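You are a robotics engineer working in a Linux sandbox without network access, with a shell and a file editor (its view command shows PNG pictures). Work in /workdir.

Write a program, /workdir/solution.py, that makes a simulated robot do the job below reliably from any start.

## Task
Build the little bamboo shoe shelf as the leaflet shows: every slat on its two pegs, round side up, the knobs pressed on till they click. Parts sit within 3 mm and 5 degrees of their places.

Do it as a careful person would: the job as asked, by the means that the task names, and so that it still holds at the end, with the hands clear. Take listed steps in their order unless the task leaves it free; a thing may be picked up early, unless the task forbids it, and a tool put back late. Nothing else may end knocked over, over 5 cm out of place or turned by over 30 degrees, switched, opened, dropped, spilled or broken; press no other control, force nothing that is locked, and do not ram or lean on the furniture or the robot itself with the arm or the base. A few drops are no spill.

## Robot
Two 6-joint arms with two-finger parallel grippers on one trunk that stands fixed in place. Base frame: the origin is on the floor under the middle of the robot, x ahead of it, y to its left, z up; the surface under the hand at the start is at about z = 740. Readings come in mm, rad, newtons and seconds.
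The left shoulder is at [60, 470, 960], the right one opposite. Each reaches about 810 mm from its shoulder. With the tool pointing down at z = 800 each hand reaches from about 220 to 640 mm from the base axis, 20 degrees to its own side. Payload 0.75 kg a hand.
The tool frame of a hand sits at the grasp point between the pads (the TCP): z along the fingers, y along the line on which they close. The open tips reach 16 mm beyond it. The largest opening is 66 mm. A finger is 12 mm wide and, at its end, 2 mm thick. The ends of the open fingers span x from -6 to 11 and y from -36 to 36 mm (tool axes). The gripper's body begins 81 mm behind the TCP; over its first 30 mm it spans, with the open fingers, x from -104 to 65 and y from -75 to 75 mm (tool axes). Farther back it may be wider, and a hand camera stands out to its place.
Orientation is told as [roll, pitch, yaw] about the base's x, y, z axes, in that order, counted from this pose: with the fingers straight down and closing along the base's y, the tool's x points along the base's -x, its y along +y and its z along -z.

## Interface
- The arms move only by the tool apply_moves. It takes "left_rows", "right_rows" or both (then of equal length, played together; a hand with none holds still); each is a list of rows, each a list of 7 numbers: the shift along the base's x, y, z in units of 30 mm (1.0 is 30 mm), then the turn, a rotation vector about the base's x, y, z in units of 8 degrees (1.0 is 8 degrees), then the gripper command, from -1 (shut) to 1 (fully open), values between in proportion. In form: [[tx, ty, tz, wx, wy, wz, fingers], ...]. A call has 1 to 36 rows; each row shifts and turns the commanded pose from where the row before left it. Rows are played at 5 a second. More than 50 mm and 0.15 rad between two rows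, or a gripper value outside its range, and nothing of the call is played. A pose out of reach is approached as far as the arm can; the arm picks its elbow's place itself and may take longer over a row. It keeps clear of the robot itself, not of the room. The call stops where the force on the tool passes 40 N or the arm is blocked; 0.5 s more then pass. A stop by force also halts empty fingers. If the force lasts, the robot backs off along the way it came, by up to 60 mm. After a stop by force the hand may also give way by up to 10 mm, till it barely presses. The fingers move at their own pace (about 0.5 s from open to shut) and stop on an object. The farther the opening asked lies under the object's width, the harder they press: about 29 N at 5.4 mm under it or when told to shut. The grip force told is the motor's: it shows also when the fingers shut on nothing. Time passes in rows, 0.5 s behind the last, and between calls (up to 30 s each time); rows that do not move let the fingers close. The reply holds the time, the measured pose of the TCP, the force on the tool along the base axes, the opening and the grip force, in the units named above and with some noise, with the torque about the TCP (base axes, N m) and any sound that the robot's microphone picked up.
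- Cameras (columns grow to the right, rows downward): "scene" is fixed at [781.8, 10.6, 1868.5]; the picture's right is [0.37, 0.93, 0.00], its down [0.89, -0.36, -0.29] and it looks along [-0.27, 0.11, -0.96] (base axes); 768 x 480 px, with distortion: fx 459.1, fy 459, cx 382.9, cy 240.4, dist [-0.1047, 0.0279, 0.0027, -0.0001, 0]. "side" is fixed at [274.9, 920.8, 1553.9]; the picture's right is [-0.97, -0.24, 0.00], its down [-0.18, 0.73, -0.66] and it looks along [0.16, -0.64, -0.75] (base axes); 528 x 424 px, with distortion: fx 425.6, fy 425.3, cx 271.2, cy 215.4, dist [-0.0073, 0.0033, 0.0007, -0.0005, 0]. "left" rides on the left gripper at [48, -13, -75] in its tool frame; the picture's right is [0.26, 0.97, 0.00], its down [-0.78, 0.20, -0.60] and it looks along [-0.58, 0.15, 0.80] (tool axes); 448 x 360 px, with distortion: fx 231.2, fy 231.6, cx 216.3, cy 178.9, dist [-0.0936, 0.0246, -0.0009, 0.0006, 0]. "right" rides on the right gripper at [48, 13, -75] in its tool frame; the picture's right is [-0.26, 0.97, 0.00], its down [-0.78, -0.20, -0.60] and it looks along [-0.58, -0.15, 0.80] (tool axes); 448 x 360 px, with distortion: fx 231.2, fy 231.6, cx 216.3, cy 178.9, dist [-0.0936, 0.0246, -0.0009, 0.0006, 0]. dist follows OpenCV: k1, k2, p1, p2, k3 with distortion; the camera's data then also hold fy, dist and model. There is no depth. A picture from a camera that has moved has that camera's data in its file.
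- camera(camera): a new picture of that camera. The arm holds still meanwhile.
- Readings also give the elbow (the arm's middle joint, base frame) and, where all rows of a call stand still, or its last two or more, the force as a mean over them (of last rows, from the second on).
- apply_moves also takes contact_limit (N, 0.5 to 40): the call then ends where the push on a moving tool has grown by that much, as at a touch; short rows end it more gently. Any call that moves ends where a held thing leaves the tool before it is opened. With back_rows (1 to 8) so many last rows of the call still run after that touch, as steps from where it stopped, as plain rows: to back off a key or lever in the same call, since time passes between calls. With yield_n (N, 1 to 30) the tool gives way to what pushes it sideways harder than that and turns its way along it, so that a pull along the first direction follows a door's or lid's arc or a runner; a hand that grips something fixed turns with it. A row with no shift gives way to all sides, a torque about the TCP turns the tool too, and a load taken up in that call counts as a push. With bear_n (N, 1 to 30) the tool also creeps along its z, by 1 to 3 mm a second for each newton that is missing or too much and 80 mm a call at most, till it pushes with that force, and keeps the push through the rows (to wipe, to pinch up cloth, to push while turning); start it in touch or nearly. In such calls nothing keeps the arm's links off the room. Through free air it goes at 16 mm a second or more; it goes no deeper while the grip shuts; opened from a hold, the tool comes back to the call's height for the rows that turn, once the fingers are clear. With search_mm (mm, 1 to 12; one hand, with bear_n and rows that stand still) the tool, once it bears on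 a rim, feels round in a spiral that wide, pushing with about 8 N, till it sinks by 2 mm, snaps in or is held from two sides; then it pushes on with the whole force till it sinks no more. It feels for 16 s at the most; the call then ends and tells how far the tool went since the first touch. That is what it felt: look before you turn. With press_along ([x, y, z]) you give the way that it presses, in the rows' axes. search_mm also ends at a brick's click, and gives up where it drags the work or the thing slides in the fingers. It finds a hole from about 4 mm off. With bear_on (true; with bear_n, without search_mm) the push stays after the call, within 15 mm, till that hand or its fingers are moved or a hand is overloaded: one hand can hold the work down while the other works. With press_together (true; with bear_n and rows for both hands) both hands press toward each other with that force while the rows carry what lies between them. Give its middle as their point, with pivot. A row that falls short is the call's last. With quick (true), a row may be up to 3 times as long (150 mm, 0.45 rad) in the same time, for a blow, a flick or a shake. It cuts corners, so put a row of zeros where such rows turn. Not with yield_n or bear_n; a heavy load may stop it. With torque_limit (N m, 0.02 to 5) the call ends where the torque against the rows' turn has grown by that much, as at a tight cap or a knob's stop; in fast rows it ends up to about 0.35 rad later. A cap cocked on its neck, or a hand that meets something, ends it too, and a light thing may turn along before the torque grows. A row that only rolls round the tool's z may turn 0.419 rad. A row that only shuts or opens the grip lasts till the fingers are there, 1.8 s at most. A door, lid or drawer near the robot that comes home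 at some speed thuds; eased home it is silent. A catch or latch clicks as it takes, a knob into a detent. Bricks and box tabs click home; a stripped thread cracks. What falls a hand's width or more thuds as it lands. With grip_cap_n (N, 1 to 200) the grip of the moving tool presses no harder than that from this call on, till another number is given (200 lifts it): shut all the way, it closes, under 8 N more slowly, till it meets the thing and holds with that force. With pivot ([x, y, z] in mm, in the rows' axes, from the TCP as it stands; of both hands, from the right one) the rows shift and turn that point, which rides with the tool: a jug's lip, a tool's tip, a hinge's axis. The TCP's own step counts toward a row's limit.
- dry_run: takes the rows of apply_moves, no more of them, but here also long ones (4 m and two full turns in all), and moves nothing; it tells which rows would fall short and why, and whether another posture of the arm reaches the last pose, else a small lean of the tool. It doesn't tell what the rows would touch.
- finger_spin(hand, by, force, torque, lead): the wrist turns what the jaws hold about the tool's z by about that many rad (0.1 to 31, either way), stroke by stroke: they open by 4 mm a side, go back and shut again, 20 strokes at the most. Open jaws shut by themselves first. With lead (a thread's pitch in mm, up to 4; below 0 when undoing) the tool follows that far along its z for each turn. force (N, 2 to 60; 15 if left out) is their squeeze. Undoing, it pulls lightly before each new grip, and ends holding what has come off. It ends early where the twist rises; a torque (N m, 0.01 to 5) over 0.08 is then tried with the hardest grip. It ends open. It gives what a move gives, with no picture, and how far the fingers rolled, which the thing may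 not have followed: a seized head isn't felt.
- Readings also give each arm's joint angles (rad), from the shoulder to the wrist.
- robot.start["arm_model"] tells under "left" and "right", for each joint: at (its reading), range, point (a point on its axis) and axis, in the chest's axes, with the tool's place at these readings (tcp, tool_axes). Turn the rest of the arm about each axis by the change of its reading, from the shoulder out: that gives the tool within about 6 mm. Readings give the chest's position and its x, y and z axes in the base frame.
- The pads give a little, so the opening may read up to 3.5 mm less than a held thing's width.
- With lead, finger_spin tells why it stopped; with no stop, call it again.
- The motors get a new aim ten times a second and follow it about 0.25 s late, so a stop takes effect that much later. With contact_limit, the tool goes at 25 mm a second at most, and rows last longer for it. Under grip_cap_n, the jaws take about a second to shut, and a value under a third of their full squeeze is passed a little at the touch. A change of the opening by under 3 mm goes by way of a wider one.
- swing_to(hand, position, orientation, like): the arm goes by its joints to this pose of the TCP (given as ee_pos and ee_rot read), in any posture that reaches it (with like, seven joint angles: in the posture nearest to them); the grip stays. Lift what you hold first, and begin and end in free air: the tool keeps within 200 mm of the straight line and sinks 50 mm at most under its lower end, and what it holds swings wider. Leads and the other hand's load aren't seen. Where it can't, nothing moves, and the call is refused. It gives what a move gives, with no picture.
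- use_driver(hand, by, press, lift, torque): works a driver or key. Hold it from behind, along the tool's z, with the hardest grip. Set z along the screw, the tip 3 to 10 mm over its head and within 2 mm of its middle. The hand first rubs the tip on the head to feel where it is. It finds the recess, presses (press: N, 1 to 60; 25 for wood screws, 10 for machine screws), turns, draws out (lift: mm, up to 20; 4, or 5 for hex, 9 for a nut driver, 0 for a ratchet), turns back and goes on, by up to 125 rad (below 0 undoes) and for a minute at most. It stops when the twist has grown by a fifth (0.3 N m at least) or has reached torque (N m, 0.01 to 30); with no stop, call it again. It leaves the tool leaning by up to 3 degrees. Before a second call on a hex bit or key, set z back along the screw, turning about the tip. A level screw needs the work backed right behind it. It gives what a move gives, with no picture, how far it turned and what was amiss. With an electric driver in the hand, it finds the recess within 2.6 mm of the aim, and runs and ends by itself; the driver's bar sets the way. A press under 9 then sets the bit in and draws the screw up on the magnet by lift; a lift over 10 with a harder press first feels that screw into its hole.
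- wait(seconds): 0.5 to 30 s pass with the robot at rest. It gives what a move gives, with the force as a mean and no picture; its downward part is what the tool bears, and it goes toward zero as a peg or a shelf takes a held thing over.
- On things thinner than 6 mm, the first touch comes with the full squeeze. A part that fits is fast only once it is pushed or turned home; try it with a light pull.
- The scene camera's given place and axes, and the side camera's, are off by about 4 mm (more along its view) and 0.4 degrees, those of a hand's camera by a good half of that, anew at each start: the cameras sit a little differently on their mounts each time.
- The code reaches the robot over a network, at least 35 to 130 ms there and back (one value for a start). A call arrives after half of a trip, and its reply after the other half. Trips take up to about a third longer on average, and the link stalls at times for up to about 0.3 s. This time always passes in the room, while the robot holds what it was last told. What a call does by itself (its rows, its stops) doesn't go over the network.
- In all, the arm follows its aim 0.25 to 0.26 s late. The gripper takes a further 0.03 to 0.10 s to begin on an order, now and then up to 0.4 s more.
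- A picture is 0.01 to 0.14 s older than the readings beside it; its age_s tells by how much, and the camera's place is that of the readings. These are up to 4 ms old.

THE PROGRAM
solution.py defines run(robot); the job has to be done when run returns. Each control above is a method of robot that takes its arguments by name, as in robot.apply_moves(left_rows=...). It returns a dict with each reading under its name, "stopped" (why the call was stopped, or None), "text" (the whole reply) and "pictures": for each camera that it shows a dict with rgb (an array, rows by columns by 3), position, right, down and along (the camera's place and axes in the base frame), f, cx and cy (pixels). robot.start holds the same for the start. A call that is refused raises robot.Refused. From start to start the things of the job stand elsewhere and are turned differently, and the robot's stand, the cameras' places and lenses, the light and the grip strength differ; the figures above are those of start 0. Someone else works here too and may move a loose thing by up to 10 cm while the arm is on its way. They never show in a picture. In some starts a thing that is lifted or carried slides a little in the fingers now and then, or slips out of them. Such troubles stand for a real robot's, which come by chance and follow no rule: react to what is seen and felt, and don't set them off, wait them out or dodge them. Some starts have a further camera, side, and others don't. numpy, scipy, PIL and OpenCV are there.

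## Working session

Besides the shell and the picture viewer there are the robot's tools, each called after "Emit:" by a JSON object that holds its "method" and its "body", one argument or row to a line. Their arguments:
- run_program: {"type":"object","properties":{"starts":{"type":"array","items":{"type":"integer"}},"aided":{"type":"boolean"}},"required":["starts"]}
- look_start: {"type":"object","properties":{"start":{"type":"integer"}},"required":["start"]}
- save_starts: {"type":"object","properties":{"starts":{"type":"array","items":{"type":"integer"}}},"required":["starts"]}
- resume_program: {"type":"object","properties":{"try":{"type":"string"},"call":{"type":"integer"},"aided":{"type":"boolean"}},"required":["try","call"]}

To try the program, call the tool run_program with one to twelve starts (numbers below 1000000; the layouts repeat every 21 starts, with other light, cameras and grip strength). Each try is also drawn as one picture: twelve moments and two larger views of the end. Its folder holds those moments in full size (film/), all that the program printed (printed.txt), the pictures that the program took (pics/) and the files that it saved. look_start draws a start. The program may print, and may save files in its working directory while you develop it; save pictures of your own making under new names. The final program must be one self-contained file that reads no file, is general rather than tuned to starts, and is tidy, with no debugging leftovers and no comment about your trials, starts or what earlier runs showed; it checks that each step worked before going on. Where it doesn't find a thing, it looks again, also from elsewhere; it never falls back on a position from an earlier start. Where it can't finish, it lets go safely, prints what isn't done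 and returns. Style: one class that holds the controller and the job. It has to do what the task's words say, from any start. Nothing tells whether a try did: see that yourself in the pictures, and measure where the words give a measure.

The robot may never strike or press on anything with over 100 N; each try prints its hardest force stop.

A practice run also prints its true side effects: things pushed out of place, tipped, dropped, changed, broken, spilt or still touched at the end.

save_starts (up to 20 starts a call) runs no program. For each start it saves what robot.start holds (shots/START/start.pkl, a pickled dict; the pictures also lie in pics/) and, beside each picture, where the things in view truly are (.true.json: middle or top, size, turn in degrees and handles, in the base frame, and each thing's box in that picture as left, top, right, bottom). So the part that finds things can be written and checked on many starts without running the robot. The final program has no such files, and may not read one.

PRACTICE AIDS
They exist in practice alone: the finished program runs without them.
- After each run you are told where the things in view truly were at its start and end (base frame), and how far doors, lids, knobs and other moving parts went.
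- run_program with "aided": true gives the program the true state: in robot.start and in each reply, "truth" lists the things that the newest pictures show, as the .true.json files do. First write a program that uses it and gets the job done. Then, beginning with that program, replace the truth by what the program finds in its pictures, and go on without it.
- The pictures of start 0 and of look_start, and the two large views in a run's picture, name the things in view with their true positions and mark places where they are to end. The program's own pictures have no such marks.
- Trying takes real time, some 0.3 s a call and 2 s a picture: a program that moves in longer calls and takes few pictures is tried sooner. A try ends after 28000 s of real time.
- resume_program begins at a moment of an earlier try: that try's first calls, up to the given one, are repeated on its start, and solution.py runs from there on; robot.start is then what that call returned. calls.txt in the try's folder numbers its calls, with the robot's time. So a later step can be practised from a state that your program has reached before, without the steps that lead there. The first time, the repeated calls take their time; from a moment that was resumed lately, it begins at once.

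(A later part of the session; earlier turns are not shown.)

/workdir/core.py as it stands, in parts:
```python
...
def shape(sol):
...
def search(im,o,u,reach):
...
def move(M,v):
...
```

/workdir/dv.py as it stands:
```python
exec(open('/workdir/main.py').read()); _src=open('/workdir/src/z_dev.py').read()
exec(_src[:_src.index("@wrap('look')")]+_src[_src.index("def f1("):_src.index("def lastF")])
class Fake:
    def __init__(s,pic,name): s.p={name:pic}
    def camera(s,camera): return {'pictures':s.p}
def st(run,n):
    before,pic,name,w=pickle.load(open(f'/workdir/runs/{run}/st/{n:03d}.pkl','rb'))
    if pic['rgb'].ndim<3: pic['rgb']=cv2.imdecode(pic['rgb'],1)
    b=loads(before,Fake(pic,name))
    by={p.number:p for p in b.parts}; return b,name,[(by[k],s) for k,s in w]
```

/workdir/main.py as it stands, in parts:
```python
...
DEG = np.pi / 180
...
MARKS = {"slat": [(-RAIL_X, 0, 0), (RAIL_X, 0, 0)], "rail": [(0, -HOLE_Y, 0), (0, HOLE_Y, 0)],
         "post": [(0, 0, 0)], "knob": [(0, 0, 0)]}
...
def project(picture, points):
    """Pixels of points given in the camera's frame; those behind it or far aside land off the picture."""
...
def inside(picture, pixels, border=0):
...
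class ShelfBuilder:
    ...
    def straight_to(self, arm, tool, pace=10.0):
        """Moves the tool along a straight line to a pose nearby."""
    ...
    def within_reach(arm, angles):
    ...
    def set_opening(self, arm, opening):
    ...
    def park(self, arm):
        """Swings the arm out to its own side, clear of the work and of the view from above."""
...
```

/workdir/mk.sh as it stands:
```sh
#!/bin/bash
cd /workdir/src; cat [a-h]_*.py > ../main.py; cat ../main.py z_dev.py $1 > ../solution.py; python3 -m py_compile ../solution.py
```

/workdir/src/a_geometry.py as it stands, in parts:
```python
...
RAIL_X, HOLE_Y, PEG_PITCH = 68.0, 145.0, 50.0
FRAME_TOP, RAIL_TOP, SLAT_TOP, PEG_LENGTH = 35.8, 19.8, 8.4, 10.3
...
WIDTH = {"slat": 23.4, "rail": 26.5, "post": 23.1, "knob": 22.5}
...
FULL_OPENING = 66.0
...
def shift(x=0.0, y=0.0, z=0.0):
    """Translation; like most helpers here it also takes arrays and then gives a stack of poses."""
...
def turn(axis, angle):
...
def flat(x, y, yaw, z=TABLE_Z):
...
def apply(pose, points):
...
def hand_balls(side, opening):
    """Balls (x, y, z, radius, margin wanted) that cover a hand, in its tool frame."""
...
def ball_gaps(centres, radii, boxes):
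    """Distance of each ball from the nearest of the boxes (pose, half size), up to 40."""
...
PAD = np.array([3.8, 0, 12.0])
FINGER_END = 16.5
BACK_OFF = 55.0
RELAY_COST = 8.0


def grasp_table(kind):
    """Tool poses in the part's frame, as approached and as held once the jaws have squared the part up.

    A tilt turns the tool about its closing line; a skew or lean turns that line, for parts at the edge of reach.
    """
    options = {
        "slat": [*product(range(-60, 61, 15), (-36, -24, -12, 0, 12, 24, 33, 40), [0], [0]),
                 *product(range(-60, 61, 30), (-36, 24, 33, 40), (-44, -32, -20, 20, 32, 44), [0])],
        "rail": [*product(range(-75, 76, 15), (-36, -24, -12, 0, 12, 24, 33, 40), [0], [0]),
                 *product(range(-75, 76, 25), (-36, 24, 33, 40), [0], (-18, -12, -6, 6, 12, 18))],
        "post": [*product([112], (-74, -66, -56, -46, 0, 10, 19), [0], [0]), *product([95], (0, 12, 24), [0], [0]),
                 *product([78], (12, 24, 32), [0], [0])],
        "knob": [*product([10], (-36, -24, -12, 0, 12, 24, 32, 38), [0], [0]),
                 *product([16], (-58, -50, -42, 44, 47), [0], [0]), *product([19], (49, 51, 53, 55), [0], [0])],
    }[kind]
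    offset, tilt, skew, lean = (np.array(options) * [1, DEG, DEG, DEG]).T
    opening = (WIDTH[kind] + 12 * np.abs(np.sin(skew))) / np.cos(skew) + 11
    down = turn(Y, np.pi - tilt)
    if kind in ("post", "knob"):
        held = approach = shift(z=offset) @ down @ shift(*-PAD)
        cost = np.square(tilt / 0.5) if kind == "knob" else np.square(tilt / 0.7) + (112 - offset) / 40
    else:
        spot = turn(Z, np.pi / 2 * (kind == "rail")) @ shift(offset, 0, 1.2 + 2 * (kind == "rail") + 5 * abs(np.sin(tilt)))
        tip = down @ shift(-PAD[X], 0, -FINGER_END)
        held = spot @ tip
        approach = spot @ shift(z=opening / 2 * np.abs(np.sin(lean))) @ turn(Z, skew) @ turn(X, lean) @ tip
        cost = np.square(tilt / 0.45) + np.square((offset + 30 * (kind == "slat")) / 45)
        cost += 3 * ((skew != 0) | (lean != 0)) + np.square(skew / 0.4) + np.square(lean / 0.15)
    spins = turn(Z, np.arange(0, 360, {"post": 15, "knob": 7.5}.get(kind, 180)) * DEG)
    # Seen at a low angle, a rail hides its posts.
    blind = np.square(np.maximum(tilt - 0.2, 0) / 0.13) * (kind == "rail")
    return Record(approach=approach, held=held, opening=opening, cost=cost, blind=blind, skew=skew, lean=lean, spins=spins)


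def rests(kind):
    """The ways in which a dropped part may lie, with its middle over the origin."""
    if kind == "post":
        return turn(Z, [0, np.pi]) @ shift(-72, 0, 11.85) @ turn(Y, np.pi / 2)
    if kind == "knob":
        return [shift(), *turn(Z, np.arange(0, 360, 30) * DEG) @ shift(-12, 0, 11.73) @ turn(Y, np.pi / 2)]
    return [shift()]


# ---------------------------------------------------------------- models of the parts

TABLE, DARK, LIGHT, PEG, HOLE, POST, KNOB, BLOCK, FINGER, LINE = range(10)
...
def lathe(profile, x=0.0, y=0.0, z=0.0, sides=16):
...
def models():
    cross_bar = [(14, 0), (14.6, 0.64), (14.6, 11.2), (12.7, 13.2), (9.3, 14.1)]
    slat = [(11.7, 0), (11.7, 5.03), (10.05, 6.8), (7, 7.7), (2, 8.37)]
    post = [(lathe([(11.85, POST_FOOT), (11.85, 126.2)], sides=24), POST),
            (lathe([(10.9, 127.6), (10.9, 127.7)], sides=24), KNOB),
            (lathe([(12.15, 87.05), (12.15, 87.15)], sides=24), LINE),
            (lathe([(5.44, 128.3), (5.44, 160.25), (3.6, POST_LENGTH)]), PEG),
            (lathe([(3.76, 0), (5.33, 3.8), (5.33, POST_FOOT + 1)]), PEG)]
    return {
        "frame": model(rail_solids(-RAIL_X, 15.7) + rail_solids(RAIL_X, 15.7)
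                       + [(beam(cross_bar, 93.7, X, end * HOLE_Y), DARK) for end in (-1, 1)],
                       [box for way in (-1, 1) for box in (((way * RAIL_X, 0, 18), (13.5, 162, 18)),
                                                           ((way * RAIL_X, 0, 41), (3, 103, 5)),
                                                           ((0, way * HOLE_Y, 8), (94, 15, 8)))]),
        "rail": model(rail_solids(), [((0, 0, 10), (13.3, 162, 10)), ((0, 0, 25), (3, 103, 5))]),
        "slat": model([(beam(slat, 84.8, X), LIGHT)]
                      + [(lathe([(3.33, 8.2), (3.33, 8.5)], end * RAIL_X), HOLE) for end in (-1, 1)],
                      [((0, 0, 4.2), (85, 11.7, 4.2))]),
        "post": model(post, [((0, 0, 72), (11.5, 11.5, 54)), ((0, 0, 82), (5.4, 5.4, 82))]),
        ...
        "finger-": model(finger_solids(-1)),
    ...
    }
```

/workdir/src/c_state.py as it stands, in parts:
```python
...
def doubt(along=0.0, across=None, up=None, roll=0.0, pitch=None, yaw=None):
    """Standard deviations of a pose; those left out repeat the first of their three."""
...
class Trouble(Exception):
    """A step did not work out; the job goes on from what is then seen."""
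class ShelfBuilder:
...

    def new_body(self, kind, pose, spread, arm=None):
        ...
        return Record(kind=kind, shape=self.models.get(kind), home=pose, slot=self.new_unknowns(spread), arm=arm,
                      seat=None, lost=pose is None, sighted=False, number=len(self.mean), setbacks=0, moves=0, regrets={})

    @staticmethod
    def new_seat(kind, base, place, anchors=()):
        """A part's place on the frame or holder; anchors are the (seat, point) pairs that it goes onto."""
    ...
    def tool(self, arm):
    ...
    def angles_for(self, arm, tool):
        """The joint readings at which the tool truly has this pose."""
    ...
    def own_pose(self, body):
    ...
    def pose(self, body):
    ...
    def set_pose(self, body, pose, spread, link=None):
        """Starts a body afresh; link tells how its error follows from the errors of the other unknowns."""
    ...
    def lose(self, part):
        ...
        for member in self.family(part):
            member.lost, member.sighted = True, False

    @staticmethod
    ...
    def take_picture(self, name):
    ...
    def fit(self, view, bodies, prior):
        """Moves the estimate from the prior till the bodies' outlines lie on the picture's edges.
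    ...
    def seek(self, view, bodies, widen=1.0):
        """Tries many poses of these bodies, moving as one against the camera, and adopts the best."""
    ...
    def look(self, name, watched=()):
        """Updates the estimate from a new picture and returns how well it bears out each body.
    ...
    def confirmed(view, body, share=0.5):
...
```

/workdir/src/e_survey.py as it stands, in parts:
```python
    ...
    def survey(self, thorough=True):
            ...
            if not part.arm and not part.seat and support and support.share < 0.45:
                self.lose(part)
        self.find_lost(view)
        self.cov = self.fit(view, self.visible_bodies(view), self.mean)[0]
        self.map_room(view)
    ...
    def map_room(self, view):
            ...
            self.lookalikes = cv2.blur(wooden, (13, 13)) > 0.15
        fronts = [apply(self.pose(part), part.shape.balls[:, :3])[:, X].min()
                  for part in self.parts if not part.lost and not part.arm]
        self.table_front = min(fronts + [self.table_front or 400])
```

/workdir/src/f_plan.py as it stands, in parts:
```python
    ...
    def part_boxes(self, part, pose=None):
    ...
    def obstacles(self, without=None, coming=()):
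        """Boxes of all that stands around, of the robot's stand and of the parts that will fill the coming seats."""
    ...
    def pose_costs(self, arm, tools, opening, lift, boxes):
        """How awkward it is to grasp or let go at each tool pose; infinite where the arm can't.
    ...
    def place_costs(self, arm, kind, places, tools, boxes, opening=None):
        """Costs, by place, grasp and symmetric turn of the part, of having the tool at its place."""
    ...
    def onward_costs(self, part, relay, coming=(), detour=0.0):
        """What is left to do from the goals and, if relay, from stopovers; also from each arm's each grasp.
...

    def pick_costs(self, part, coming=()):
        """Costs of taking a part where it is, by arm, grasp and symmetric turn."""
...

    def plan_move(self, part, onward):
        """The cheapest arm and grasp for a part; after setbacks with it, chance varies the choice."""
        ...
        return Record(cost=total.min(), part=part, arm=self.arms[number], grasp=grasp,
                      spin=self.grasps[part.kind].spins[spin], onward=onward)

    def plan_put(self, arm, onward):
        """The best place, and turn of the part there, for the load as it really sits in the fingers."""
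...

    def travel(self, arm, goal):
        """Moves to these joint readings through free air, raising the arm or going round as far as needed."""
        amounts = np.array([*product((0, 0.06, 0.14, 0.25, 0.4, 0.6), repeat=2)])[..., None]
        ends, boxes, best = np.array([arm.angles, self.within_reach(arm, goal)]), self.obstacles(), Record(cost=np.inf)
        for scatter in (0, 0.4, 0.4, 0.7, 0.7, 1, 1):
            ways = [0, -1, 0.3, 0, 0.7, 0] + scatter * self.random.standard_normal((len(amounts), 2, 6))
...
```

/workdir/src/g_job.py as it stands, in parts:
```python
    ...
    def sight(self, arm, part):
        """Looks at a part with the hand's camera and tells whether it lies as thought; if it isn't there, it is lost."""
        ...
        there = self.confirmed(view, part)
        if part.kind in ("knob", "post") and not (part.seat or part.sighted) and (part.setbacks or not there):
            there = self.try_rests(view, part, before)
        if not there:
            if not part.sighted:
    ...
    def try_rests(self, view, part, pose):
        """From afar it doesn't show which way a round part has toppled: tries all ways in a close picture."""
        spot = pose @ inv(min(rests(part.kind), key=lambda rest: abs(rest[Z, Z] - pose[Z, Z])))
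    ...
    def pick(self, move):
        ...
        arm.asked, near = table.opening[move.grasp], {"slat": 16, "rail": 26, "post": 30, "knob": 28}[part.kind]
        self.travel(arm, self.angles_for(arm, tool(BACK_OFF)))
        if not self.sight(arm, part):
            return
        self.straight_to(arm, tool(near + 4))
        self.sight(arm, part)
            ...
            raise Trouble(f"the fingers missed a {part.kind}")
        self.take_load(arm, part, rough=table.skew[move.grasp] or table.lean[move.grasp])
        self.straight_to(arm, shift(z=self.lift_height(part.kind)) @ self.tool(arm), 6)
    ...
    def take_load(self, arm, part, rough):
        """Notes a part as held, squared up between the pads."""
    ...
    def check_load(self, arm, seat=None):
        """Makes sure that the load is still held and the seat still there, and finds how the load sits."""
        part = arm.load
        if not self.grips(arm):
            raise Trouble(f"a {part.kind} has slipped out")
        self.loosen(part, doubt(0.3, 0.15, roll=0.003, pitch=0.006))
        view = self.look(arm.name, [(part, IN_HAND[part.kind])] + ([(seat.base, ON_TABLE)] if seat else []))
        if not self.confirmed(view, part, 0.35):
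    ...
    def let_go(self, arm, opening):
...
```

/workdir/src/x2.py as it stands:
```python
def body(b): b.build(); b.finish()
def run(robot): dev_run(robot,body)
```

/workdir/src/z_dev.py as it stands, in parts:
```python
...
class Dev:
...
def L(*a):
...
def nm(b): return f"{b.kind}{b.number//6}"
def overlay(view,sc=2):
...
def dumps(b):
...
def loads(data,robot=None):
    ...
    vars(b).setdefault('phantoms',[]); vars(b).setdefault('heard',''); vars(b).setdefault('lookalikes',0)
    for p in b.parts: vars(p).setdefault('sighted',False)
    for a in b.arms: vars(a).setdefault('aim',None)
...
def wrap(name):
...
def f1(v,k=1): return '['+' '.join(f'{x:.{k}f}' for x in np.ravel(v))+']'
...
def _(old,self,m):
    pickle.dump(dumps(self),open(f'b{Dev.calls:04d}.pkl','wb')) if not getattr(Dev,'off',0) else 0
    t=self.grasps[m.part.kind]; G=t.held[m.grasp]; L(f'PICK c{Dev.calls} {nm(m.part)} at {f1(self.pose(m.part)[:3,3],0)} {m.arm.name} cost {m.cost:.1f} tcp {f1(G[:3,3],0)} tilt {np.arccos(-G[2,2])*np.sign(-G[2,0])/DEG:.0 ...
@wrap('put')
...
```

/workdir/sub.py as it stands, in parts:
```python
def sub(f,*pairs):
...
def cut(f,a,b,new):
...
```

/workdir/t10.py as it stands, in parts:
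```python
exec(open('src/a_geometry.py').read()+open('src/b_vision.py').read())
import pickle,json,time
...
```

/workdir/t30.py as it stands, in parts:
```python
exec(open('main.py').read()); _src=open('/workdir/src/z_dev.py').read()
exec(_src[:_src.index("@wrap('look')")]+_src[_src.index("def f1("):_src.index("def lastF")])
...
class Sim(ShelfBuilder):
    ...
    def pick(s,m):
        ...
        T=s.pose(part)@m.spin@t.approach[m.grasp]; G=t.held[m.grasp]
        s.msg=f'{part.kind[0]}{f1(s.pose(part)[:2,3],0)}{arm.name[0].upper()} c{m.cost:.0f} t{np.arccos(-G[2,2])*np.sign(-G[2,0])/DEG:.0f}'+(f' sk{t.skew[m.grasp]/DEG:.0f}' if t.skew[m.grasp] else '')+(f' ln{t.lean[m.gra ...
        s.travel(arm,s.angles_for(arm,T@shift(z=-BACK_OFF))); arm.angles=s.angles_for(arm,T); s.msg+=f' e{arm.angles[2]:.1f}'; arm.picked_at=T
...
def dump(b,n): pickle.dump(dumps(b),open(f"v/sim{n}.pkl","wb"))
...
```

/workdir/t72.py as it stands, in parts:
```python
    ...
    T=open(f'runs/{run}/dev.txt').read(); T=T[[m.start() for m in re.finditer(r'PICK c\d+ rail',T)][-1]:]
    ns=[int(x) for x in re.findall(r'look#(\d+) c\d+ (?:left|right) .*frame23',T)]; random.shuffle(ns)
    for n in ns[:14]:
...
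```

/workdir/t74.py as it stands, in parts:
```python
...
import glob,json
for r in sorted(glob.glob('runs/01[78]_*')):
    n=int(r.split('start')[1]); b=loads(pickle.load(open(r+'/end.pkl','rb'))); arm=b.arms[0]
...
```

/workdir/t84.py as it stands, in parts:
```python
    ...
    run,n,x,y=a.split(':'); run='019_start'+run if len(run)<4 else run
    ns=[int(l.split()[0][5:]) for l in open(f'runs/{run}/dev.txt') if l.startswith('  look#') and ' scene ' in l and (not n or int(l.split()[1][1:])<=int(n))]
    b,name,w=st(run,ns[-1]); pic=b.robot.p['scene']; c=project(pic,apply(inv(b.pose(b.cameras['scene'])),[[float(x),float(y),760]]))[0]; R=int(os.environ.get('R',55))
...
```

```bash
cd /workdir && cp -r src src_bak6 && cat sub.py && cat > e.py <<'EOF'
from sub import *
sub('a_geometry.py', '''                      + [(lathe([(3.33, 8.2), (3.33, 8.5)], end * RAIL_X), HOLE) for end in (-1, 1)],''',
 '''                      + [(lathe([(3.33, -0.15), (3.33, 0.15)], end * RAIL_X, z=z), HOLE) for end in (-1, 1) for z in (0, 8.35)],''')
sub('e_survey.py', '''        fronts = [apply(self.pose(part), part.shape.balls[:, :3])[:, X].min()
                  for part in self.parts if not part.lost and not part.arm]
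        self.table_front = min(fronts + [self.table_front or 400])
''', '''        if not any(part.moves for part in self.parts):
            self.table_front = min([400] + [apply(self.pose(part), part.shape.balls[:, :3])[:, X].min()
                                            for part in self.parts if not part.lost])
''')
EOF
python3 e.py && ./mk.sh x2.py && cat > t87.py <<'EOF'
# upright against flipped fit of the watched slat
exec(open('/workdir/dv.py').read()); import re
FLIP=shift(z=SLAT_TOP)@turn(X,np.pi)
def both(run,n):
    b,name,w=st(run,n)
    if not w or w[0][0].kind!='slat': return None
    part=w[0][0]; v=b.look(name,w); out=[]; mean,cov,home=b.mean,b.cov,b.own_pose(part)
    for f in (shift(),FLIP):
        b.mean,b.cov=mean.copy(),cov.copy()
        b.set_pose(part,home@f,doubt(2,roll=0.02))
        s=b.fit(v,[part],b.mean)[1].get(part.number); s=b.fit(v,[part],b.mean)[1].get(part.number)
        e=v.edges; ends=(e.direction!=0)&(e.material!=HOLE)
        out.append((s.score,s.share,ends.sum(),v.good[ends].mean() if ends.any() else 0) if s else (0,0,0,0))
    return nm(part),'held' if part.arm else 'seat' if part.seat else 'free',out
for a in sys.argv[1:]:
    run,lo,hi=a.split(':')
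    for n in range(int(lo),int(hi)+1):
        r=both(run,n)
        if r: print(run,n,r[0],r[1],f1(r[2][0],2),f1(r[2][1],2),f'{r[2][1][0]-r[2][0][0]:+.2f}',flush=True)
EOF
export OMP_NUM_THREADS=1; time python3 t87.py 019_start49:22:37 019_start50:24:32
```

```text
def sub(f,*pairs):
    f='/workdir/src/'+f; s=open(f).read()
    for a,b in zip(pairs[::2],pairs[1::2]):
        assert s.count(a)==1,(f,a,s.count(a)); s=s.replace(a,b)
    open(f,'w').write(s)
def cut(f,a,b,new):
    f='/workdir/src/'+f; s=open(f).read(); assert s.count(a)==1,(f,a,s.count(a)); i=s.index(a); j=s.index(b,i+1) if b else len(s)
    open(f,'w').write(s[:i]+new+s[j:])
019_start49 22 slat31 held [0.73 0.98 12.00 0.92] [0.57 0.85 13.00 0.23] -0.16
019_start49 23 slat31 held [0.81 0.98 12.00 1.00] [0.64 0.89 13.00 0.62] -0.17
019_start49 24 slat31 held [0.75 0.94 11.00 0.82] [0.63 0.89 13.00 0.54] -0.12
019_start49 25 slat31 seat [0.82 0.96 9.00 1.00] [0.75 0.92 10.00 0.90] -0.07
019_start49 26 slat33 free [0.91 0.99 23.00 0.96] [0.83 0.97 25.00 0.88] -0.09
019_start49 27 slat33 free [0.85 0.99 15.00 0.87] [0.71 0.95 17.00 0.71] -0.15
019_start49 28 slat33 held [0.64 0.93 13.00 0.15] [0.60 0.92 13.00 0.69] -0.04
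019_start49 30 slat33 free [0.61 0.87 24.00 0.88] [0.76 0.93 21.00 1.00] +0.15
019_start49 31 slat33 free [0.67 0.93 14.00 0.86] [0.84 0.93 13.00 0.92] +0.18
019_start49 32 slat33 held [0.78 0.92 12.00 0.83] [0.69 0.88 14.00 0.86] -0.10
019_start49 33 slat33 held [0.80 0.94 9.00 0.78] [0.74 0.93 12.00 0.83] -0.06
019_start49 34 slat33 held [0.79 0.92 11.00 0.73] [0.78 0.94 12.00 1.00] -0.01
019_start49 35 slat33 held [0.77 0.91 13.00 0.92] [0.71 0.92 15.00 0.80] -0.05
019_start49 36 slat33 held [0.76 0.96 9.00 0.56] [0.73 0.93 12.00 0.75] -0.03
019_start49 37 slat33 held [0.86 0.95 9.00 0.89] [0.80 0.95 8.00 1.00] -0.06
019_start50 24 slat38 held [0.76 0.96 15.00 0.80] [0.61 0.80 17.00 0.59] -0.15
019_start50 26 slat38 free [0.78 0.95 12.00 0.58] [0.81 0.97 11.00 0.82] +0.03
019_start50 27 slat38 free [0.80 0.99 13.00 0.85] [0.83 0.96 13.00 0.69] +0.04
019_start50 28 slat38 held [0.73 0.91 17.00 0.59] [0.82 0.93 18.00 0.89] +0.09
019_start50 29 slat38 held [0.60 0.87 16.00 0.62] [0.85 0.96 18.00 0.89] +0.24
019_start50 30 slat38 held [0.62 0.69 17.00 0.76] [0.86 0.98 18.00 0.94] +0.24
019_start50 31 slat38 held [0.62 0.74 15.00 0.67] [0.87 0.97 16.00 1.00] +0.25
019_start50 32 slat38 held [0.71 0.93 14.00 0.43] [0.69 0.94 15.00 0.93] -0.03
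real	1m35.535s
user	1m33.392s
sys	0m1.951s
```

```bash
cd /workdir && cat > t87.py <<'EOF'
# upright against flipped fit of the watched slat
exec(open('/workdir/dv.py').read()); import re
FLIP=shift(z=SLAT_TOP)@turn(X,np.pi)
ims=[]
def both(run,n):
    b,name,w=st(run,n)
    if not w or w[0][0].kind!='slat': return None
    part=w[0][0]; v=b.look(name,w); out=[]; mean,cov,home=b.mean,b.cov,b.own_pose(part)
    for f in (shift(),FLIP):
        best=None
        for dz in ((0,1.5) if f is not FLIP else (0,-1.7,-3.4)):
            b.mean,b.cov=mean.copy(),cov.copy()
            b.set_pose(part,home@shift(z=dz)@f,doubt(2,roll=0.03))
            b.fit(v,[part],b.mean); s=b.fit(v,[part],b.mean)[1].get(part.number)
            e=v.edges; ends=(e.direction!=0)&(e.material!=HOLE)
            r=(s.score,s.share,ends.sum(),v.good[ends].mean() if ends.any() else 0,dz) if s else (0,0,0,0,0)
            if best is None or r[0]>best[0]: best=r; im=overlay(v,3)
        out.append(best)
        if os.environ.get('IM'): ims.append(np.ascontiguousarray(im[250:1080,350:1000]))
    return nm(part),'held' if part.arm else 'seat' if part.seat else 'free',out
for a in sys.argv[1:]:
    run,lo,hi=a.split(':')
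    for n in range(int(lo),int(hi)+1):
        r=both(run,n)
        if r: print(run,n,r[0],r[1],f1(r[2][0],2),f1(r[2][1],2),f'{r[2][1][0]-r[2][0][0]:+.2f}',flush=True)
if ims: cv2.imwrite('v/a.png',cv2.resize(np.hstack(ims),None,fx=.75,fy=.75,interpolation=cv2.INTER_AREA))
EOF
export OMP_NUM_THREADS=1; (python3 t87.py 019_start49:28:37 > o1.txt &) ; IM=1 python3 t87.py 019_start49:33:33 019_start49:22:22;  python3 t87.py 019_start50:26:28; sleep 10; cat o1.txt
```

```text
019_start49 33 slat33 held [0.80 0.94 9.00 0.78 1.50] [0.74 0.93 12.00 0.83 -3.40] -0.05
019_start49 22 slat31 held [0.73 0.98 12.00 0.92 1.50] [0.58 0.84 13.00 0.23 -1.70] -0.15
019_start50 26 slat38 free [0.79 0.95 14.00 0.64 0.00] [0.82 0.98 14.00 0.86 -3.40] +0.03
019_start50 27 slat38 free [0.79 0.98 13.00 0.77 1.50] [0.85 0.97 13.00 0.77 0.00] +0.06
019_start50 28 slat38 held [0.75 0.92 16.00 0.69 0.00] [0.83 0.93 18.00 0.94 0.00] +0.08
019_start49 28 slat33 held [0.66 0.93 11.00 0.18 1.50] [0.63 0.94 12.00 0.83 0.00] -0.03
019_start49 30 slat33 free [0.63 0.82 27.00 0.96 1.50] [0.78 0.93 21.00 1.00 -1.70] +0.15
019_start49 31 slat33 free [0.69 0.95 13.00 0.92 1.50] [0.84 0.93 13.00 0.92 -3.40] +0.15
019_start49 32 slat33 held [0.78 0.92 11.00 0.82 0.00] [0.68 0.87 15.00 0.80 -1.70] -0.10
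019_start49 33 slat33 held [0.80 0.94 9.00 0.78 1.50] [0.74 0.93 12.00 0.83 -3.40] -0.05
019_start49 34 slat33 held [0.79 0.92 11.00 0.73 0.00] [0.79 0.95 11.00 1.00 -1.70] +0.00
019_start49 35 slat33 held [0.79 0.92 12.00 0.92 0.00] [0.71 0.92 14.00 0.79 -3.40] -0.08
```

View /workdir/v/a.png

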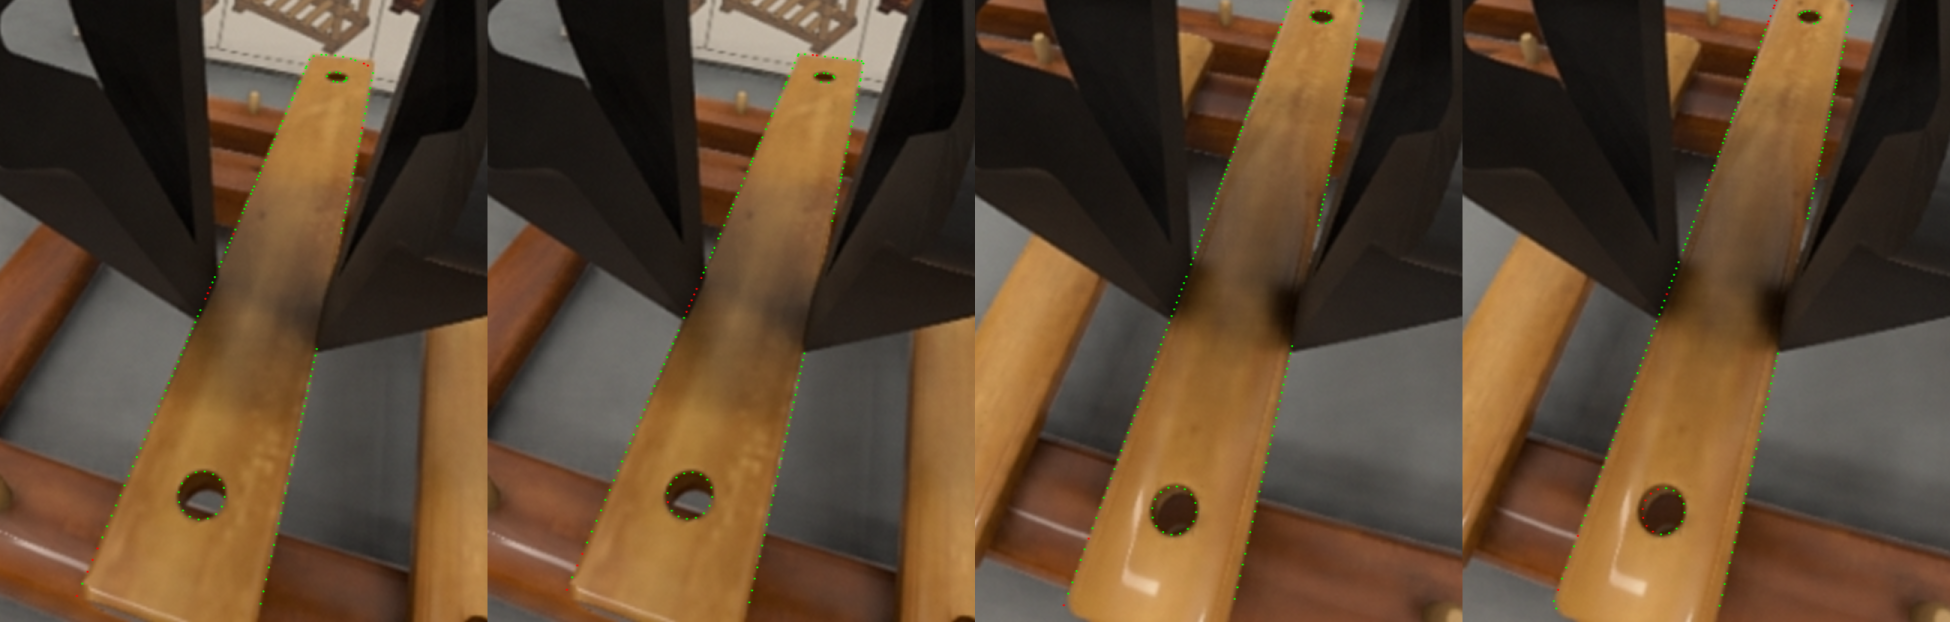

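```bash
cd /workdir && cat > t88.py <<'EOF'
# upright against flipped fit of all loose slats, by angle of view
exec(open('/workdir/dv.py').read()); import re
FLIP=shift(z=SLAT_TOP)@turn(X,np.pi)
def both(run,n,only):
    b,name,w=st(run,n)
    if name not in('left','right'): return
    cam=b.pose(b.cameras[name]); todo=[]
    for part in b.parts:
        if part.kind=='slat' and not part.lost and not part.arm and not part.seat and only in ('',nm(part)):
            eye=(inv(b.pose(part))@cam)[:3,3]; px=project(b.robot.p[name],apply(inv(cam)@b.pose(part),MARKS['slat']))
            if abs(eye[1])/eye[2]>.4 and norm(eye)<330 and inside(b.robot.p[name],px,8).any(): todo.append((part,eye))
    if not todo: return
    v=b.look(name,w); mean,cov=b.mean,b.cov
    for part,eye in todo[:3]:
        out=[]; b.mean=mean; home=b.own_pose(part); h0=part.home
        for f in (shift(),FLIP):
            b.mean,b.cov=mean.copy(),cov.copy()
            b.set_pose(part,home@f,doubt(2,roll=0.03))
            b.fit(v,[part],b.mean); s=b.fit(v,[part],b.mean)[1].get(part.number)
            e=v.edges; holes=e.material==HOLE
            out.append((s.score,s.share,s.points,holes.sum()) if s else (0,0,0,0))
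        part.home=h0
        if out[0][2]>40: print(run,n,nm(part),f'ang {np.arctan(abs(eye[1])/eye[2])/DEG:.0f} d {norm(eye):.0f}',f1(out[0],2),f1(out[1],2),f'{out[1][0]-out[0][0]:+.2f}',flush=True)
for a in sys.argv[1:]:
    run,lo,hi,only=a.split(':')
    for n in range(int(lo),int(hi)+1):
        if os.path.exists(f'runs/{run}/st/{n:03d}.pkl'): both(run,n,only)
EOF
export OMP_NUM_THREADS=1; (python3 t88.py 019_start49:58:130:slat33 > o1.txt &) ; python3 t88.py 019_start49:2:20: 019_start51:2:20: | head -40; cat o1.txt
```

```text
019_start49 10 slat31 ang 25 d 176 [0.90 0.98 141.00 15.00] [0.70 0.92 142.00 12.00] -0.20
019_start49 10 slat33 ang 40 d 199 [0.93 0.99 126.00 11.00] [0.52 0.78 124.00 12.00] -0.41
019_start49 11 slat31 ang 31 d 151 [0.90 0.98 129.00 16.00] [0.49 0.84 128.00 16.00] -0.41
019_start49 11 slat33 ang 47 d 179 [1.00 1.00 67.00 0.00] [1.00 1.00 65.00 0.00] +0.00
019_start49 12 slat31 ang 28 d 162 [0.92 0.99 133.00 14.00] [0.63 0.92 127.00 14.00] -0.28
019_start49 12 slat33 ang 44 d 188 [1.00 1.00 82.00 0.00] [1.00 1.00 91.00 0.00] +0.00
019_start49 18 slat33 ang 23 d 188 [0.92 1.00 160.00 19.00] [0.74 0.93 160.00 19.00] -0.19
019_start49 18 slat34 ang 43 d 234 [0.97 1.00 100.00 11.00] [0.79 0.93 90.00 8.00] -0.19
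019_start49 19 slat33 ang 31 d 149 [0.86 0.97 173.00 24.00] [0.60 0.84 173.00 24.00] -0.26
019_start49 19 slat34 ang 52 d 203 [0.94 1.00 53.00 8.00] [0.60 0.80 56.00 12.00] -0.34
019_start49 20 slat33 ang 27 d 162 [0.93 0.99 160.00 21.00] [0.68 0.89 150.00 17.00] -0.25
019_start49 20 slat34 ang 48 d 213 [0.96 1.00 82.00 12.00] [0.68 0.89 79.00 10.00] -0.28
019_start51 10 slat32 ang 54 d 250 [1.00 1.00 46.00 0.00] [1.00 1.00 46.00 0.00] +0.00
019_start51 10 slat36 ang 42 d 204 [0.95 0.99 119.00 11.00] [0.68 0.88 113.00 12.00] -0.27
019_start51 11 slat36 ang 48 d 187 [1.00 1.00 62.00 0.00] [1.00 1.00 64.00 0.00] -0.00
019_start51 12 slat36 ang 45 d 191 [0.99 1.00 89.00 3.00] [0.86 0.97 89.00 4.00] -0.14
019_start51 17 slat38 ang 37 d 239 [0.99 1.00 64.00 0.00] [0.99 1.00 62.00 0.00] +0.00
019_start51 18 slat36 ang 48 d 248 [0.99 1.00 66.00 0.00] [0.99 1.00 68.00 0.00] -0.00
019_start51 20 slat36 ang 54 d 231 [1.00 1.00 42.00 0.00] [1.00 1.00 42.00 0.00] -0.00
019_start49 70 slat33 ang 31 d 216 [0.77 0.97 123.00 7.00] [0.95 0.99 124.00 9.00] +0.18
019_start49 71 slat33 ang 34 d 200 [0.68 0.87 120.00 9.00] [0.92 0.98 118.00 8.00] +0.25
019_start49 72 slat33 ang 36 d 192 [0.74 0.90 110.00 10.00] [0.91 0.99 114.00 9.00] +0.17
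019_start49 73 slat33 ang 39 d 184 [0.81 0.96 90.00 7.00] [0.95 1.00 90.00 9.00] +0.14
019_start49 74 slat33 ang 27 d 225 [0.85 0.99 126.00 6.00] [0.96 1.00 131.00 6.00] +0.11
019_start49 95 slat33 ang 45 d 238 [0.78 0.97 87.00 9.00] [0.87 0.99 87.00 10.00] +0.09
019_start49 96 slat33 ang 49 d 223 [0.67 0.87 52.00 11.00] [0.82 0.94 53.00 10.00] +0.15
019_start49 97 slat33 ang 43 d 237 [0.79 0.94 47.00 9.00] [0.87 1.00 48.00 11.00] +0.08
019_start49 98 slat33 ang 46 d 252 [0.81 0.95 98.00 7.00] [0.92 1.00 101.00 8.00] +0.12
019_start49 99 slat33 ang 47 d 249 [0.75 0.95 110.00 9.00] [0.94 1.00 112.00 8.00] +0.18
019_start49 100 slat33 ang 49 d 246 [0.81 0.95 120.00 8.00] [0.91 1.00 120.00 9.00] +0.10
019_start49 101 slat33 ang 50 d 239 [0.77 0.95 110.00 9.00] [0.91 1.00 114.00 9.00] +0.14
```

```bash
cd /workdir && cp main.py m89.py && cat > t89.py <<'EOF'
exec(open('/workdir/dv.py').read().replace('main.py','m89.py')); import re,glob
FLIP=shift(z=SLAT_TOP)@turn(X,np.pi)
for run in sorted(glob.glob('runs/01[78]_*')):
    run=run[5:]; res=[]; seen=set(); lines=open(f'runs/{run}/dev.txt').read().split('\n')
    for i,l in enumerate(lines):
        if l.startswith('PICK') and ' slat' in l:
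            n=int(re.search(r'look#(\d+)',next(x for x in lines[i:] if 'look#' in x))[1]); b,name,w=st(run,n); part=w[0][0]
            v=b.look(name,w); mean,cov,home=b.mean,b.cov,b.own_pose(part); out=[]
            for f in (shift(),FLIP):
                b.mean,b.cov=mean.copy(),cov.copy(); b.set_pose(part,home@f,doubt(2,up=.3,roll=0.01))
                b.fit(v,[part],b.mean); s=b.fit(v,[part],b.mean)[1].get(part.number); out.append(s.score if s else 0)
            res.append(f'{part.number//6}:{out[1]-out[0]:+.2f}')
    print(run,' '.join(res),flush=True)
EOF
export OMP_NUM_THREADS=1; (nohup python3 t89.py > o2.txt 2>&1 &); python3 - <<'EOF'
import json
d=json.load(open('/workdir/shots/3/pics/000_scene.true.json'))
print([t for t in d['things'] if 'slat' in t['name']][:2])
EOF
python3 ov.py 019_start53 2 0.8 30 2>/dev/null; grep -n 'look#' runs/019_start53/dev.txt | sed -n '30,36p' | cut -c1-100; python3 t84.py 3 53:92:429:22 49:270:460:159 46:112:520:-45
```

```text
[{'name': 'bamboo slat', 'centre': [343.0, 229.0, 744.0], 'size': [23.0, 170.0, 9.0], 'yaw': -85.0, 'tilt': 0, 'foot_top_z': [740.0, 749.0], 'box': [250, 270, 265, 306]}, {'name': 'bamboo slat', 'centre': [329.0, -175.0, 744.0], 'size': [23.0, 170.0, 9.0], 'yaw': -88.0, 'tilt': 0, 'foot_top_z': [740.0, 749.0], 'box': [445, 246, 458, 329]}]
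111:  look#30 c93 left agree 0.95 n8 slat37:1.00/0.84/208 0.3s
114:  look#31 c95 left agree 0.94 n8 slat37:1.00/0.83/198 0.3s
120:  look#32 c100 left agree 0.92 n8 slat37:0.93/0.68/191 1.2s
124:  look#33 c102 left agree 0.87 n6 frame23:0.87/0.58/286 slat37:0.97/0.79/189 2.0s
127:  look#34 c104 left agree 0.90 n6 frame23:0.87/0.58/282 slat37:0.97/0.80/187 1.5s
130:  look#35 c106 left agree 0.88 n6 frame23:0.86/0.60/274 slat37:0.97/0.84/187 1.8s
135:  look#36 c110 left agree 0.79 n6 frame23:0.71/0.47/219 slat37:0.94/0.77/189 2.2s
```

View /workdir/v/a.png

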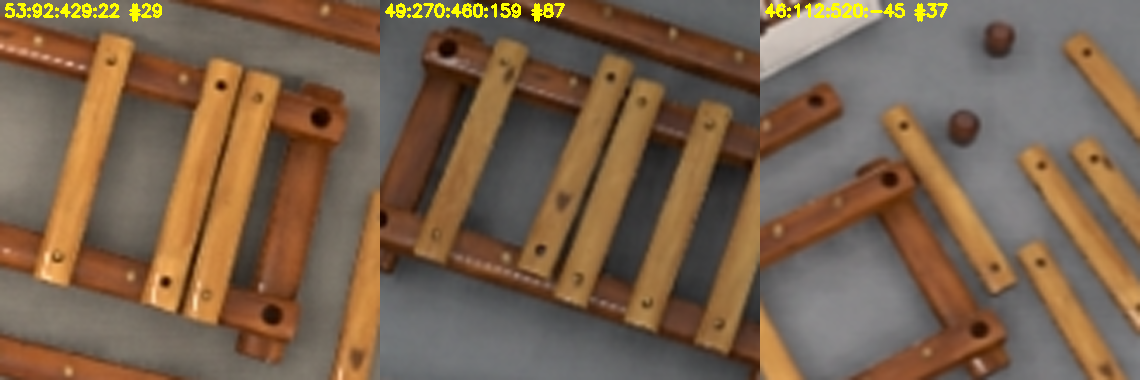

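```bash
cd /workdir && cat > e.py <<'EOF'
from sub import *
cut('a_geometry.py', 'def grasp_table(kind):', 'def rests(kind):', '''def grasp_table(kind):
    """Tool poses in the part's frame, as approached and as held once the jaws have squared the part up.

    A tilt turns the tool about its closing line; a skew or lean turns that line, for parts at the edge of reach.
    Set aside, one finger wedges itself between the part and its neighbour.
    """
    def mix(offsets, tilts, skews=(0,), leans=(0,), asides=(0,)):
        return [*product(offsets, tilts, skews, leans, asides)]

    tilts = (-36, -24, -12, 0, 12, 24, 33, 40)
    options = {
        "slat": mix(range(-60, 61, 15), tilts) + mix(range(-60, 61, 15), (-24, 0, 24, 33), asides=(-5.5, 5.5))
        + mix(range(-60, 61, 30), (-36, 24, 33, 40), skews=(-44, -32, -20, 20, 32, 44)),
        "rail": mix(range(-75, 76, 15), tilts)
        + mix(range(-75, 76, 25), (-36, 24, 33, 40), leans=(-18, -12, -6, 6, 12, 18)),
        "post": mix([112], (-74, -66, -56, -46, 0, 10, 19)) + mix([95], (0, 12, 24)) + mix([78], (12, 24, 32)),
        "knob": mix([10], (-36, -24, -12, 0, 12, 24, 32, 38)) + mix([16], (-58, -50, -42, 44, 47))
        + mix([19], (49, 51, 53, 55)),
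    }[kind]
    offset, tilt, skew, lean, aside = (np.array(options) * [1, DEG, DEG, DEG, 1]).T
    opening = (WIDTH[kind] + 12 * np.abs(np.sin(skew))) / np.cos(skew) + 11
    down = turn(Y, np.pi - tilt)
    if kind in ("post", "knob"):
        held = approach = shift(z=offset) @ down @ shift(*-PAD)
        cost = np.square(tilt / 0.5) if kind == "knob" else np.square(tilt / 0.7) + (112 - offset) / 40
    else:
        rail = kind == "rail"
        spot = turn(Z, np.pi / 2 * rail) @ shift(offset, 0, 1.2 + 2 * rail + 5 * abs(np.sin(tilt)))
        tip = down @ shift(-PAD[X], 0, -FINGER_END)
        held = spot @ tip
        approach = spot @ shift(0, aside, opening / 2 * np.abs(np.sin(lean))) @ turn(Z, skew) @ turn(X, lean) @ tip
        cost = np.square(tilt / 0.45) + np.square((offset + 30 * (not rail)) / 45) + 8 * (aside != 0)
        cost += 3 * ((skew != 0) | (lean != 0)) + np.square(skew / 0.4) + np.square(lean / 0.15)
    spins = turn(Z, np.arange(0, 360, {"post": 15, "knob": 7.5}.get(kind, 180)) * DEG)
    # Seen at a low angle, a rail hides its posts.
    blind = np.square(np.maximum(tilt - 0.2, 0) / 0.13) * (kind == "rail")
    return Record(approach=approach, held=held, opening=opening, cost=cost, blind=blind, spins=spins,
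                  offset=offset, tilt=tilt, skew=skew, aside=aside, rough=(skew != 0) | (lean != 0) | (aside != 0))


''')
sub('a_geometry.py', '''    return [shift()]


# ---------------------------------------------------------------- models''', '''    return [shift(), UPSIDE_DOWN] if kind == "slat" else [shift()]


# ---------------------------------------------------------------- models''',
'''RELAY_COST = 8.0
''', '''RELAY_COST = 8.0
UPSIDE_DOWN = shift(z=SLAT_TOP) @ turn(X, np.pi)
''')
sub('c_state.py', '''seat=None, lost=pose is None, sighted=False, number=len(self.mean), setbacks=0, moves=0, regrets={})''',
'''number=len(self.mean), seat=None, lost=pose is None, strayed=False, sighted=False,
                      setbacks=0, moves=0, regrets={})''',
'''            member.lost, member.sighted = True, False
''', '''            member.lost, member.strayed, member.sighted = True, True, False
''')
sub('e_survey.py', '''            self.lose(part)
        self.mean = mean
''', '''            for member in family:
                member.lost = True
        self.mean = mean
''')
cut('f_plan.py', '    def pick_costs(self', '    def plan_move(self', '''    def face(self, part):
        """The turn in a part's frame that brings its underside down, if it is a slat that lies upside down."""
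        return UPSIDE_DOWN if part.kind == "slat" and self.pose(part)[Z, Z] < 0 else shift()

    def pick_costs(self, part, coming=()):
        """Costs of taking a part where it is, by arm, grasp and symmetric turn."""
        table, boxes = self.grasps[part.kind], self.obstacles(part, coming)
        place = Record(pose=self.pose(part) @ self.face(part))
        costs = np.full((2, len(table.cost), len(table.spins)), np.inf)
        for (number, arm), opening in product(enumerate(self.arms), np.unique(table.opening)):
            same = (table.opening == opening) & (part.strayed | (table.aside == 0))
            wedged = table.approach[same] @ shift(y=0.8 * table.aside[same])
            costs[number, same] = self.place_costs(arm, part.kind, [place], wedged, boxes, opening)[0]
        # Skewed jaws swing a slat round as they shut.
        for share in (0.3, 0.6, 0.9, 1.1) if table.skew.any() else ():
            swings = shift(table.offset) @ turn(Z, share * table.skew) @ shift(-table.offset)
            centres = apply(place.pose @ table.spins @ swings[:, None], part.shape.balls[:, :3])
            room = ball_gaps(centres, np.full(centres.shape[2], WIDTH[part.kind] / 2), boxes).min(2)
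            costs[:, (room < 0) & (table.skew[:, None] != 0)] = np.inf
        return costs + table.cost[:, None]

''')
sub('f_plan.py', '''spin=self.grasps[part.kind].spins[spin], onward=onward)''', '''spin=self.face(part) @ self.grasps[part.kind].spins[spin], onward=onward)''',
'''    def travel(self, arm, goal):
''', '''    def plan_side_view(self, arm, part):
        """A tool pose from which the hand's camera sees a slat aslant from its side."""
        yaw, tilt, back = np.array([*product((-120, -90, -60, 60, 90, 120), (-45, 0, 15, 28, 40), (70, 100))]).T
        tools = turn(Z, yaw * DEG) @ turn(Y, np.pi - tilt * DEG) @ shift(z=-back)
        eyes = (tools @ self.own_pose(self.cameras[arm.name]))[:, :3, 3]
        costs = 10 * np.abs(np.arctan2(np.abs(eyes[:, Y]), eyes[:, Z]) - 0.65) + 2 * self.random.random(len(tools))
        tools = self.pose(part) @ self.face(part) @ tools
        return tools[np.argmin(costs + self.pose_costs(arm, tools, arm.asked + 30, 0, self.obstacles()))]

    def plan_meeting(self, giver, taker):
        """A pose in free air for the giver's slat, its round side toward the taker, and the taker's hold on it."""
        part, table, boxes = giver.load, self.grasps["slat"], self.obstacles()
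        x, y, z, yaw, spin = np.array([*product((330, 420), (-120, 0, 120), (1040, 1120), (-0.5, 0, 0.5), range(12))]).T
        poses = flat(x, y, yaw, z) @ turn(X, giver.side * np.pi / 2) @ turn(Z, spin * 30 * DEG)
        hold, plain = inv(self.own_pose(part)), ~table.rough & (np.abs(table.tilt) < 0.3)
        holds = table.spins @ table.held[plain, None]
        costs = self.place_costs(taker, "slat", [Record(pose=pose) for pose in poses], table.held[plain], boxes)
        costs += self.pose_costs(giver, poses @ hold, FULL_OPENING, 0, boxes)[:, None, None]
        costs += (table.cost + self.onward_costs(part, True).once_held[int(taker.side < 0)])[plain, None]
        costs[:, np.abs(apply(holds, [PAD])[..., 0, X] - apply(hold, [PAD])[0, X]) < 45] = np.inf
        # The taker's camera should look down rather than up.
        costs += 3 * (poses[:, None, None] @ holds @ self.own_pose(self.cameras[taker.name]))[..., Z, Z]
        costs += 2 * self.random.random(len(poses))[:, None, None]
        if np.isinf(costs.min()):
            raise Trouble("the hands can't meet")
        pose, *grasp = np.unravel_index(costs.argmin(), costs.shape)
        return poses[pose], holds[tuple(grasp)]

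    def other_hand(self, arm):
        """Boxes for the other hand and its load, while that hand holds something out."""
        other = self.arms[arm.side > 0]
        if other.parked or not other.load:
            return []
        return self.part_boxes(other.load) + [(self.tool(other) @ shift(*ball[:3]), np.full(3, ball[3]))
                                              for ball in hand_balls(other.side, other.opening)]

    def travel(self, arm, goal):
''',
'''        ends, boxes, best = np.array([arm.angles, self.within_reach(arm, goal)]), self.obstacles(), Record(cost=np.inf)
''', '''        ends, best = np.array([arm.angles, self.within_reach(arm, goal)]), Record(cost=np.inf)
        boxes = self.obstacles() + self.other_hand(arm)
''')
sub('g_job.py', '''        if part.kind in ("knob", "post") and not (part.seat or part.sighted) and (part.setbacks or not there):
            there = self.try_rests(view, part, before)
''', '''        if part.kind != "rail" and not (part.seat or part.sighted) and (part.strayed or not there):
            there = self.try_rests(view, part, self.pose(part) if there and part.kind == "slat" else before)
''',
'''        """From afar it doesn't show which way a round part has toppled: tries all ways in a close picture."""''',
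'''        """From afar it doesn't show which way up a part has come to rest: tries all ways in a close picture."""''',
'''        self.travel(arm, self.angles_for(arm, tool(BACK_OFF)))
        if not self.sight(arm, part):
            return
''', '''        unsure = part.kind == "slat" and part.strayed and not part.sighted
        self.travel(arm, self.angles_for(arm, self.plan_side_view(arm, part) if unsure else tool(BACK_OFF)))
        if not self.sight(arm, part) or unsure:
            return
''',
'''rough=table.skew[move.grasp] or table.lean[move.grasp])''', '''table.rough[move.grasp])''',
'''    @staticmethod
    def grips(arm):''', '''    def turn_over(self, giver):
        """Passes a slat that is held upside down to the other hand, which takes it by its round side."""
        part, taker = giver.load, self.arms[giver.side > 0]
        self.park(taker)
        (pose, hold), taker.asked = self.plan_meeting(giver, taker), WIDTH["slat"] + 18
        self.travel(giver, self.angles_for(giver, pose @ inv(self.own_pose(part))))
        self.travel(taker, self.angles_for(taker, self.pose(part) @ hold @ shift(z=-BACK_OFF)))
        for back, unsure in ((30, 5), (14, 1), (-1.5, 0.5), (-1.5, 0.5)):
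            self.cov[taker.wander, taker.wander] += np.diag(np.square(doubt(unsure, roll=unsure / 200)))
            view, prior = self.take_picture(taker.name), self.mean
            self.seek(view, [part])
            cov, view.support = self.fit(view, [part], prior)
            if not self.confirmed(view, part, 0.6):
                self.mean = prior
                raise Trouble("the slat in the other hand can't be made out")
            self.cov = cov
            self.straight_to(taker, self.pose(part) @ hold @ shift(z=-back), 5)
        self.set_opening(taker, 0)
        if not WIDTH["slat"] - 6 < taker.opening < WIDTH["slat"] + 5:
            raise Trouble("the fingers missed the slat in the other hand")
        taken_at = giver.picked_at @ self.own_pose(part) @ UPSIDE_DOWN
        self.take_load(taker, part, rough=False)
        giver.load, taker.aim, taker.picked_at = None, None, taken_at @ inv(self.own_pose(part))
        self.let_go(giver, WIDTH["slat"] + 18)
        self.park(giver)
        return taker

    @staticmethod
    def grips(arm):''',
'''        part = arm.load
        plan = onward and self.plan_put(arm, onward)
''', '''        part = arm.load
        if part.kind == "slat" and self.own_pose(part)[Z, Z] > 0:
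            arm = self.turn_over(arm)
        plan = onward and self.plan_put(arm, onward)
''')
sub('z_dev.py', "vars(p).setdefault('sighted',False)", "vars(p).setdefault('sighted',False); vars(p).setdefault('strayed',bool(p.setbacks))",
 "lean {t.lean[m.grasp]/DEG:.0f}", "rough {t.rough[m.grasp]:d} aside {t.aside[m.grasp]}")
EOF
python3 e.py && cat >> src/z_dev.py <<'EOF'
@wrap('take_picture')
def _(old,self,name):
    v=old(self,name)
    if any(a.load and a.name!=name and not a.parked for a in self.arms) and name!='scene':
        Dev.h=getattr(Dev,'h',0)+1; pickle.dump((dumps(self),v.picture,name,[]),open(f'st/{900+Dev.h}.pkl','wb')) if os.path.isdir('st') else 0; L('  handover look',900+Dev.h,Dev.calls)
    return v
@wrap('turn_over')
def _(old,self,arm):
    pickle.dump(dumps(self),open(f'b{Dev.calls:04d}.pkl','wb')); L('TURNOVER',Dev.calls,arm.name); return old(self,arm)
EOF
sed -i "s/+(f' ln{t.lean\[m.grasp\]\/DEG:.0f}' if t.lean\[m.grasp\] else '')/+(' rough' if t.rough[m.grasp] else '')/" t30.py; grep -c rough t30.py; ./mk.sh x2.py; cat rs.sh; cat o2.txt; ls runs/019_start49/b*.pkl | head -8; sed -n '78,86p' runs/019_start49/calls.txt | cut -c1-100
```

```text
2
#!/bin/bash
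cat > src/x4.py <<EOT
def body(b):
    b.assemble()
    b.finish()
def run(robot): resume(robot,'$1',body)
EOT
./mk.sh x4.py
017_start21 38:-0.08 40:-0.06 33:-0.37 32:-0.32 32:-0.15 35:-0.22 36:-0.12 37:-0.07 39:-0.11 34:-0.10 31:-0.25
017_start22 33:-0.08 35:-0.09 40:-0.06 32:-0.15 37:-0.10
017_start23 31:-0.11 32:-0.08 33:-0.05 37:-0.17 38:-0.18 34:-0.09 35:-0.03 35:-0.15 36:-0.09 39:-0.08 40:-0.20
017_start24 33:-0.08 31:-0.14 36:-0.16 39:-0.11 40:-0.15
017_start25 37:-0.10 40:-0.05 34:-0.19 31:-0.25 35:-0.10 35:-0.18 33:-0.11
017_start26 31:-0.11 32:-0.06 34:-0.06 36:-0.15 40:-0.26 40:-0.32 33:-0.10 37:-0.12 38:-0.10 39:-0.11 35:-0.05
017_start27 31:-0.07 32:-0.11 33:-0.08 38:-0.07 36:-0.14 35:-0.09 37:-0.09 39:-0.02 34:-0.10 40:-0.28
017_start28 31:-0.06 32:-0.03 40:-0.15 39:-0.15 37:-0.14 38:-0.10
017_start29 31:-0.13 33:-0.08 36:-0.04 37:-0.03 40:-0.20 40:-0.11 32:-0.06 34:-0.03 35:-0.00 38:-0.08 39:-0.24
runs/019_start49/b0024.pkl
runs/019_start49/b0045.pkl
runs/019_start49/b0068.pkl
runs/019_start49/b0083.pkl
runs/019_start49/b0185.pkl
runs/019_start49/b0201.pkl
runs/019_start49/b0226.pkl
runs/019_start49/b0253.pkl
78 207.9 s apply_moves
79 209.5 s apply_moves
80 211.9 s apply_moves
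81 219.8 s apply_moves
82 220.6 s apply_moves
83 220.7 s camera
84 234.1 s apply_moves
85 234.2 s camera
86 236.2 s apply_moves
```

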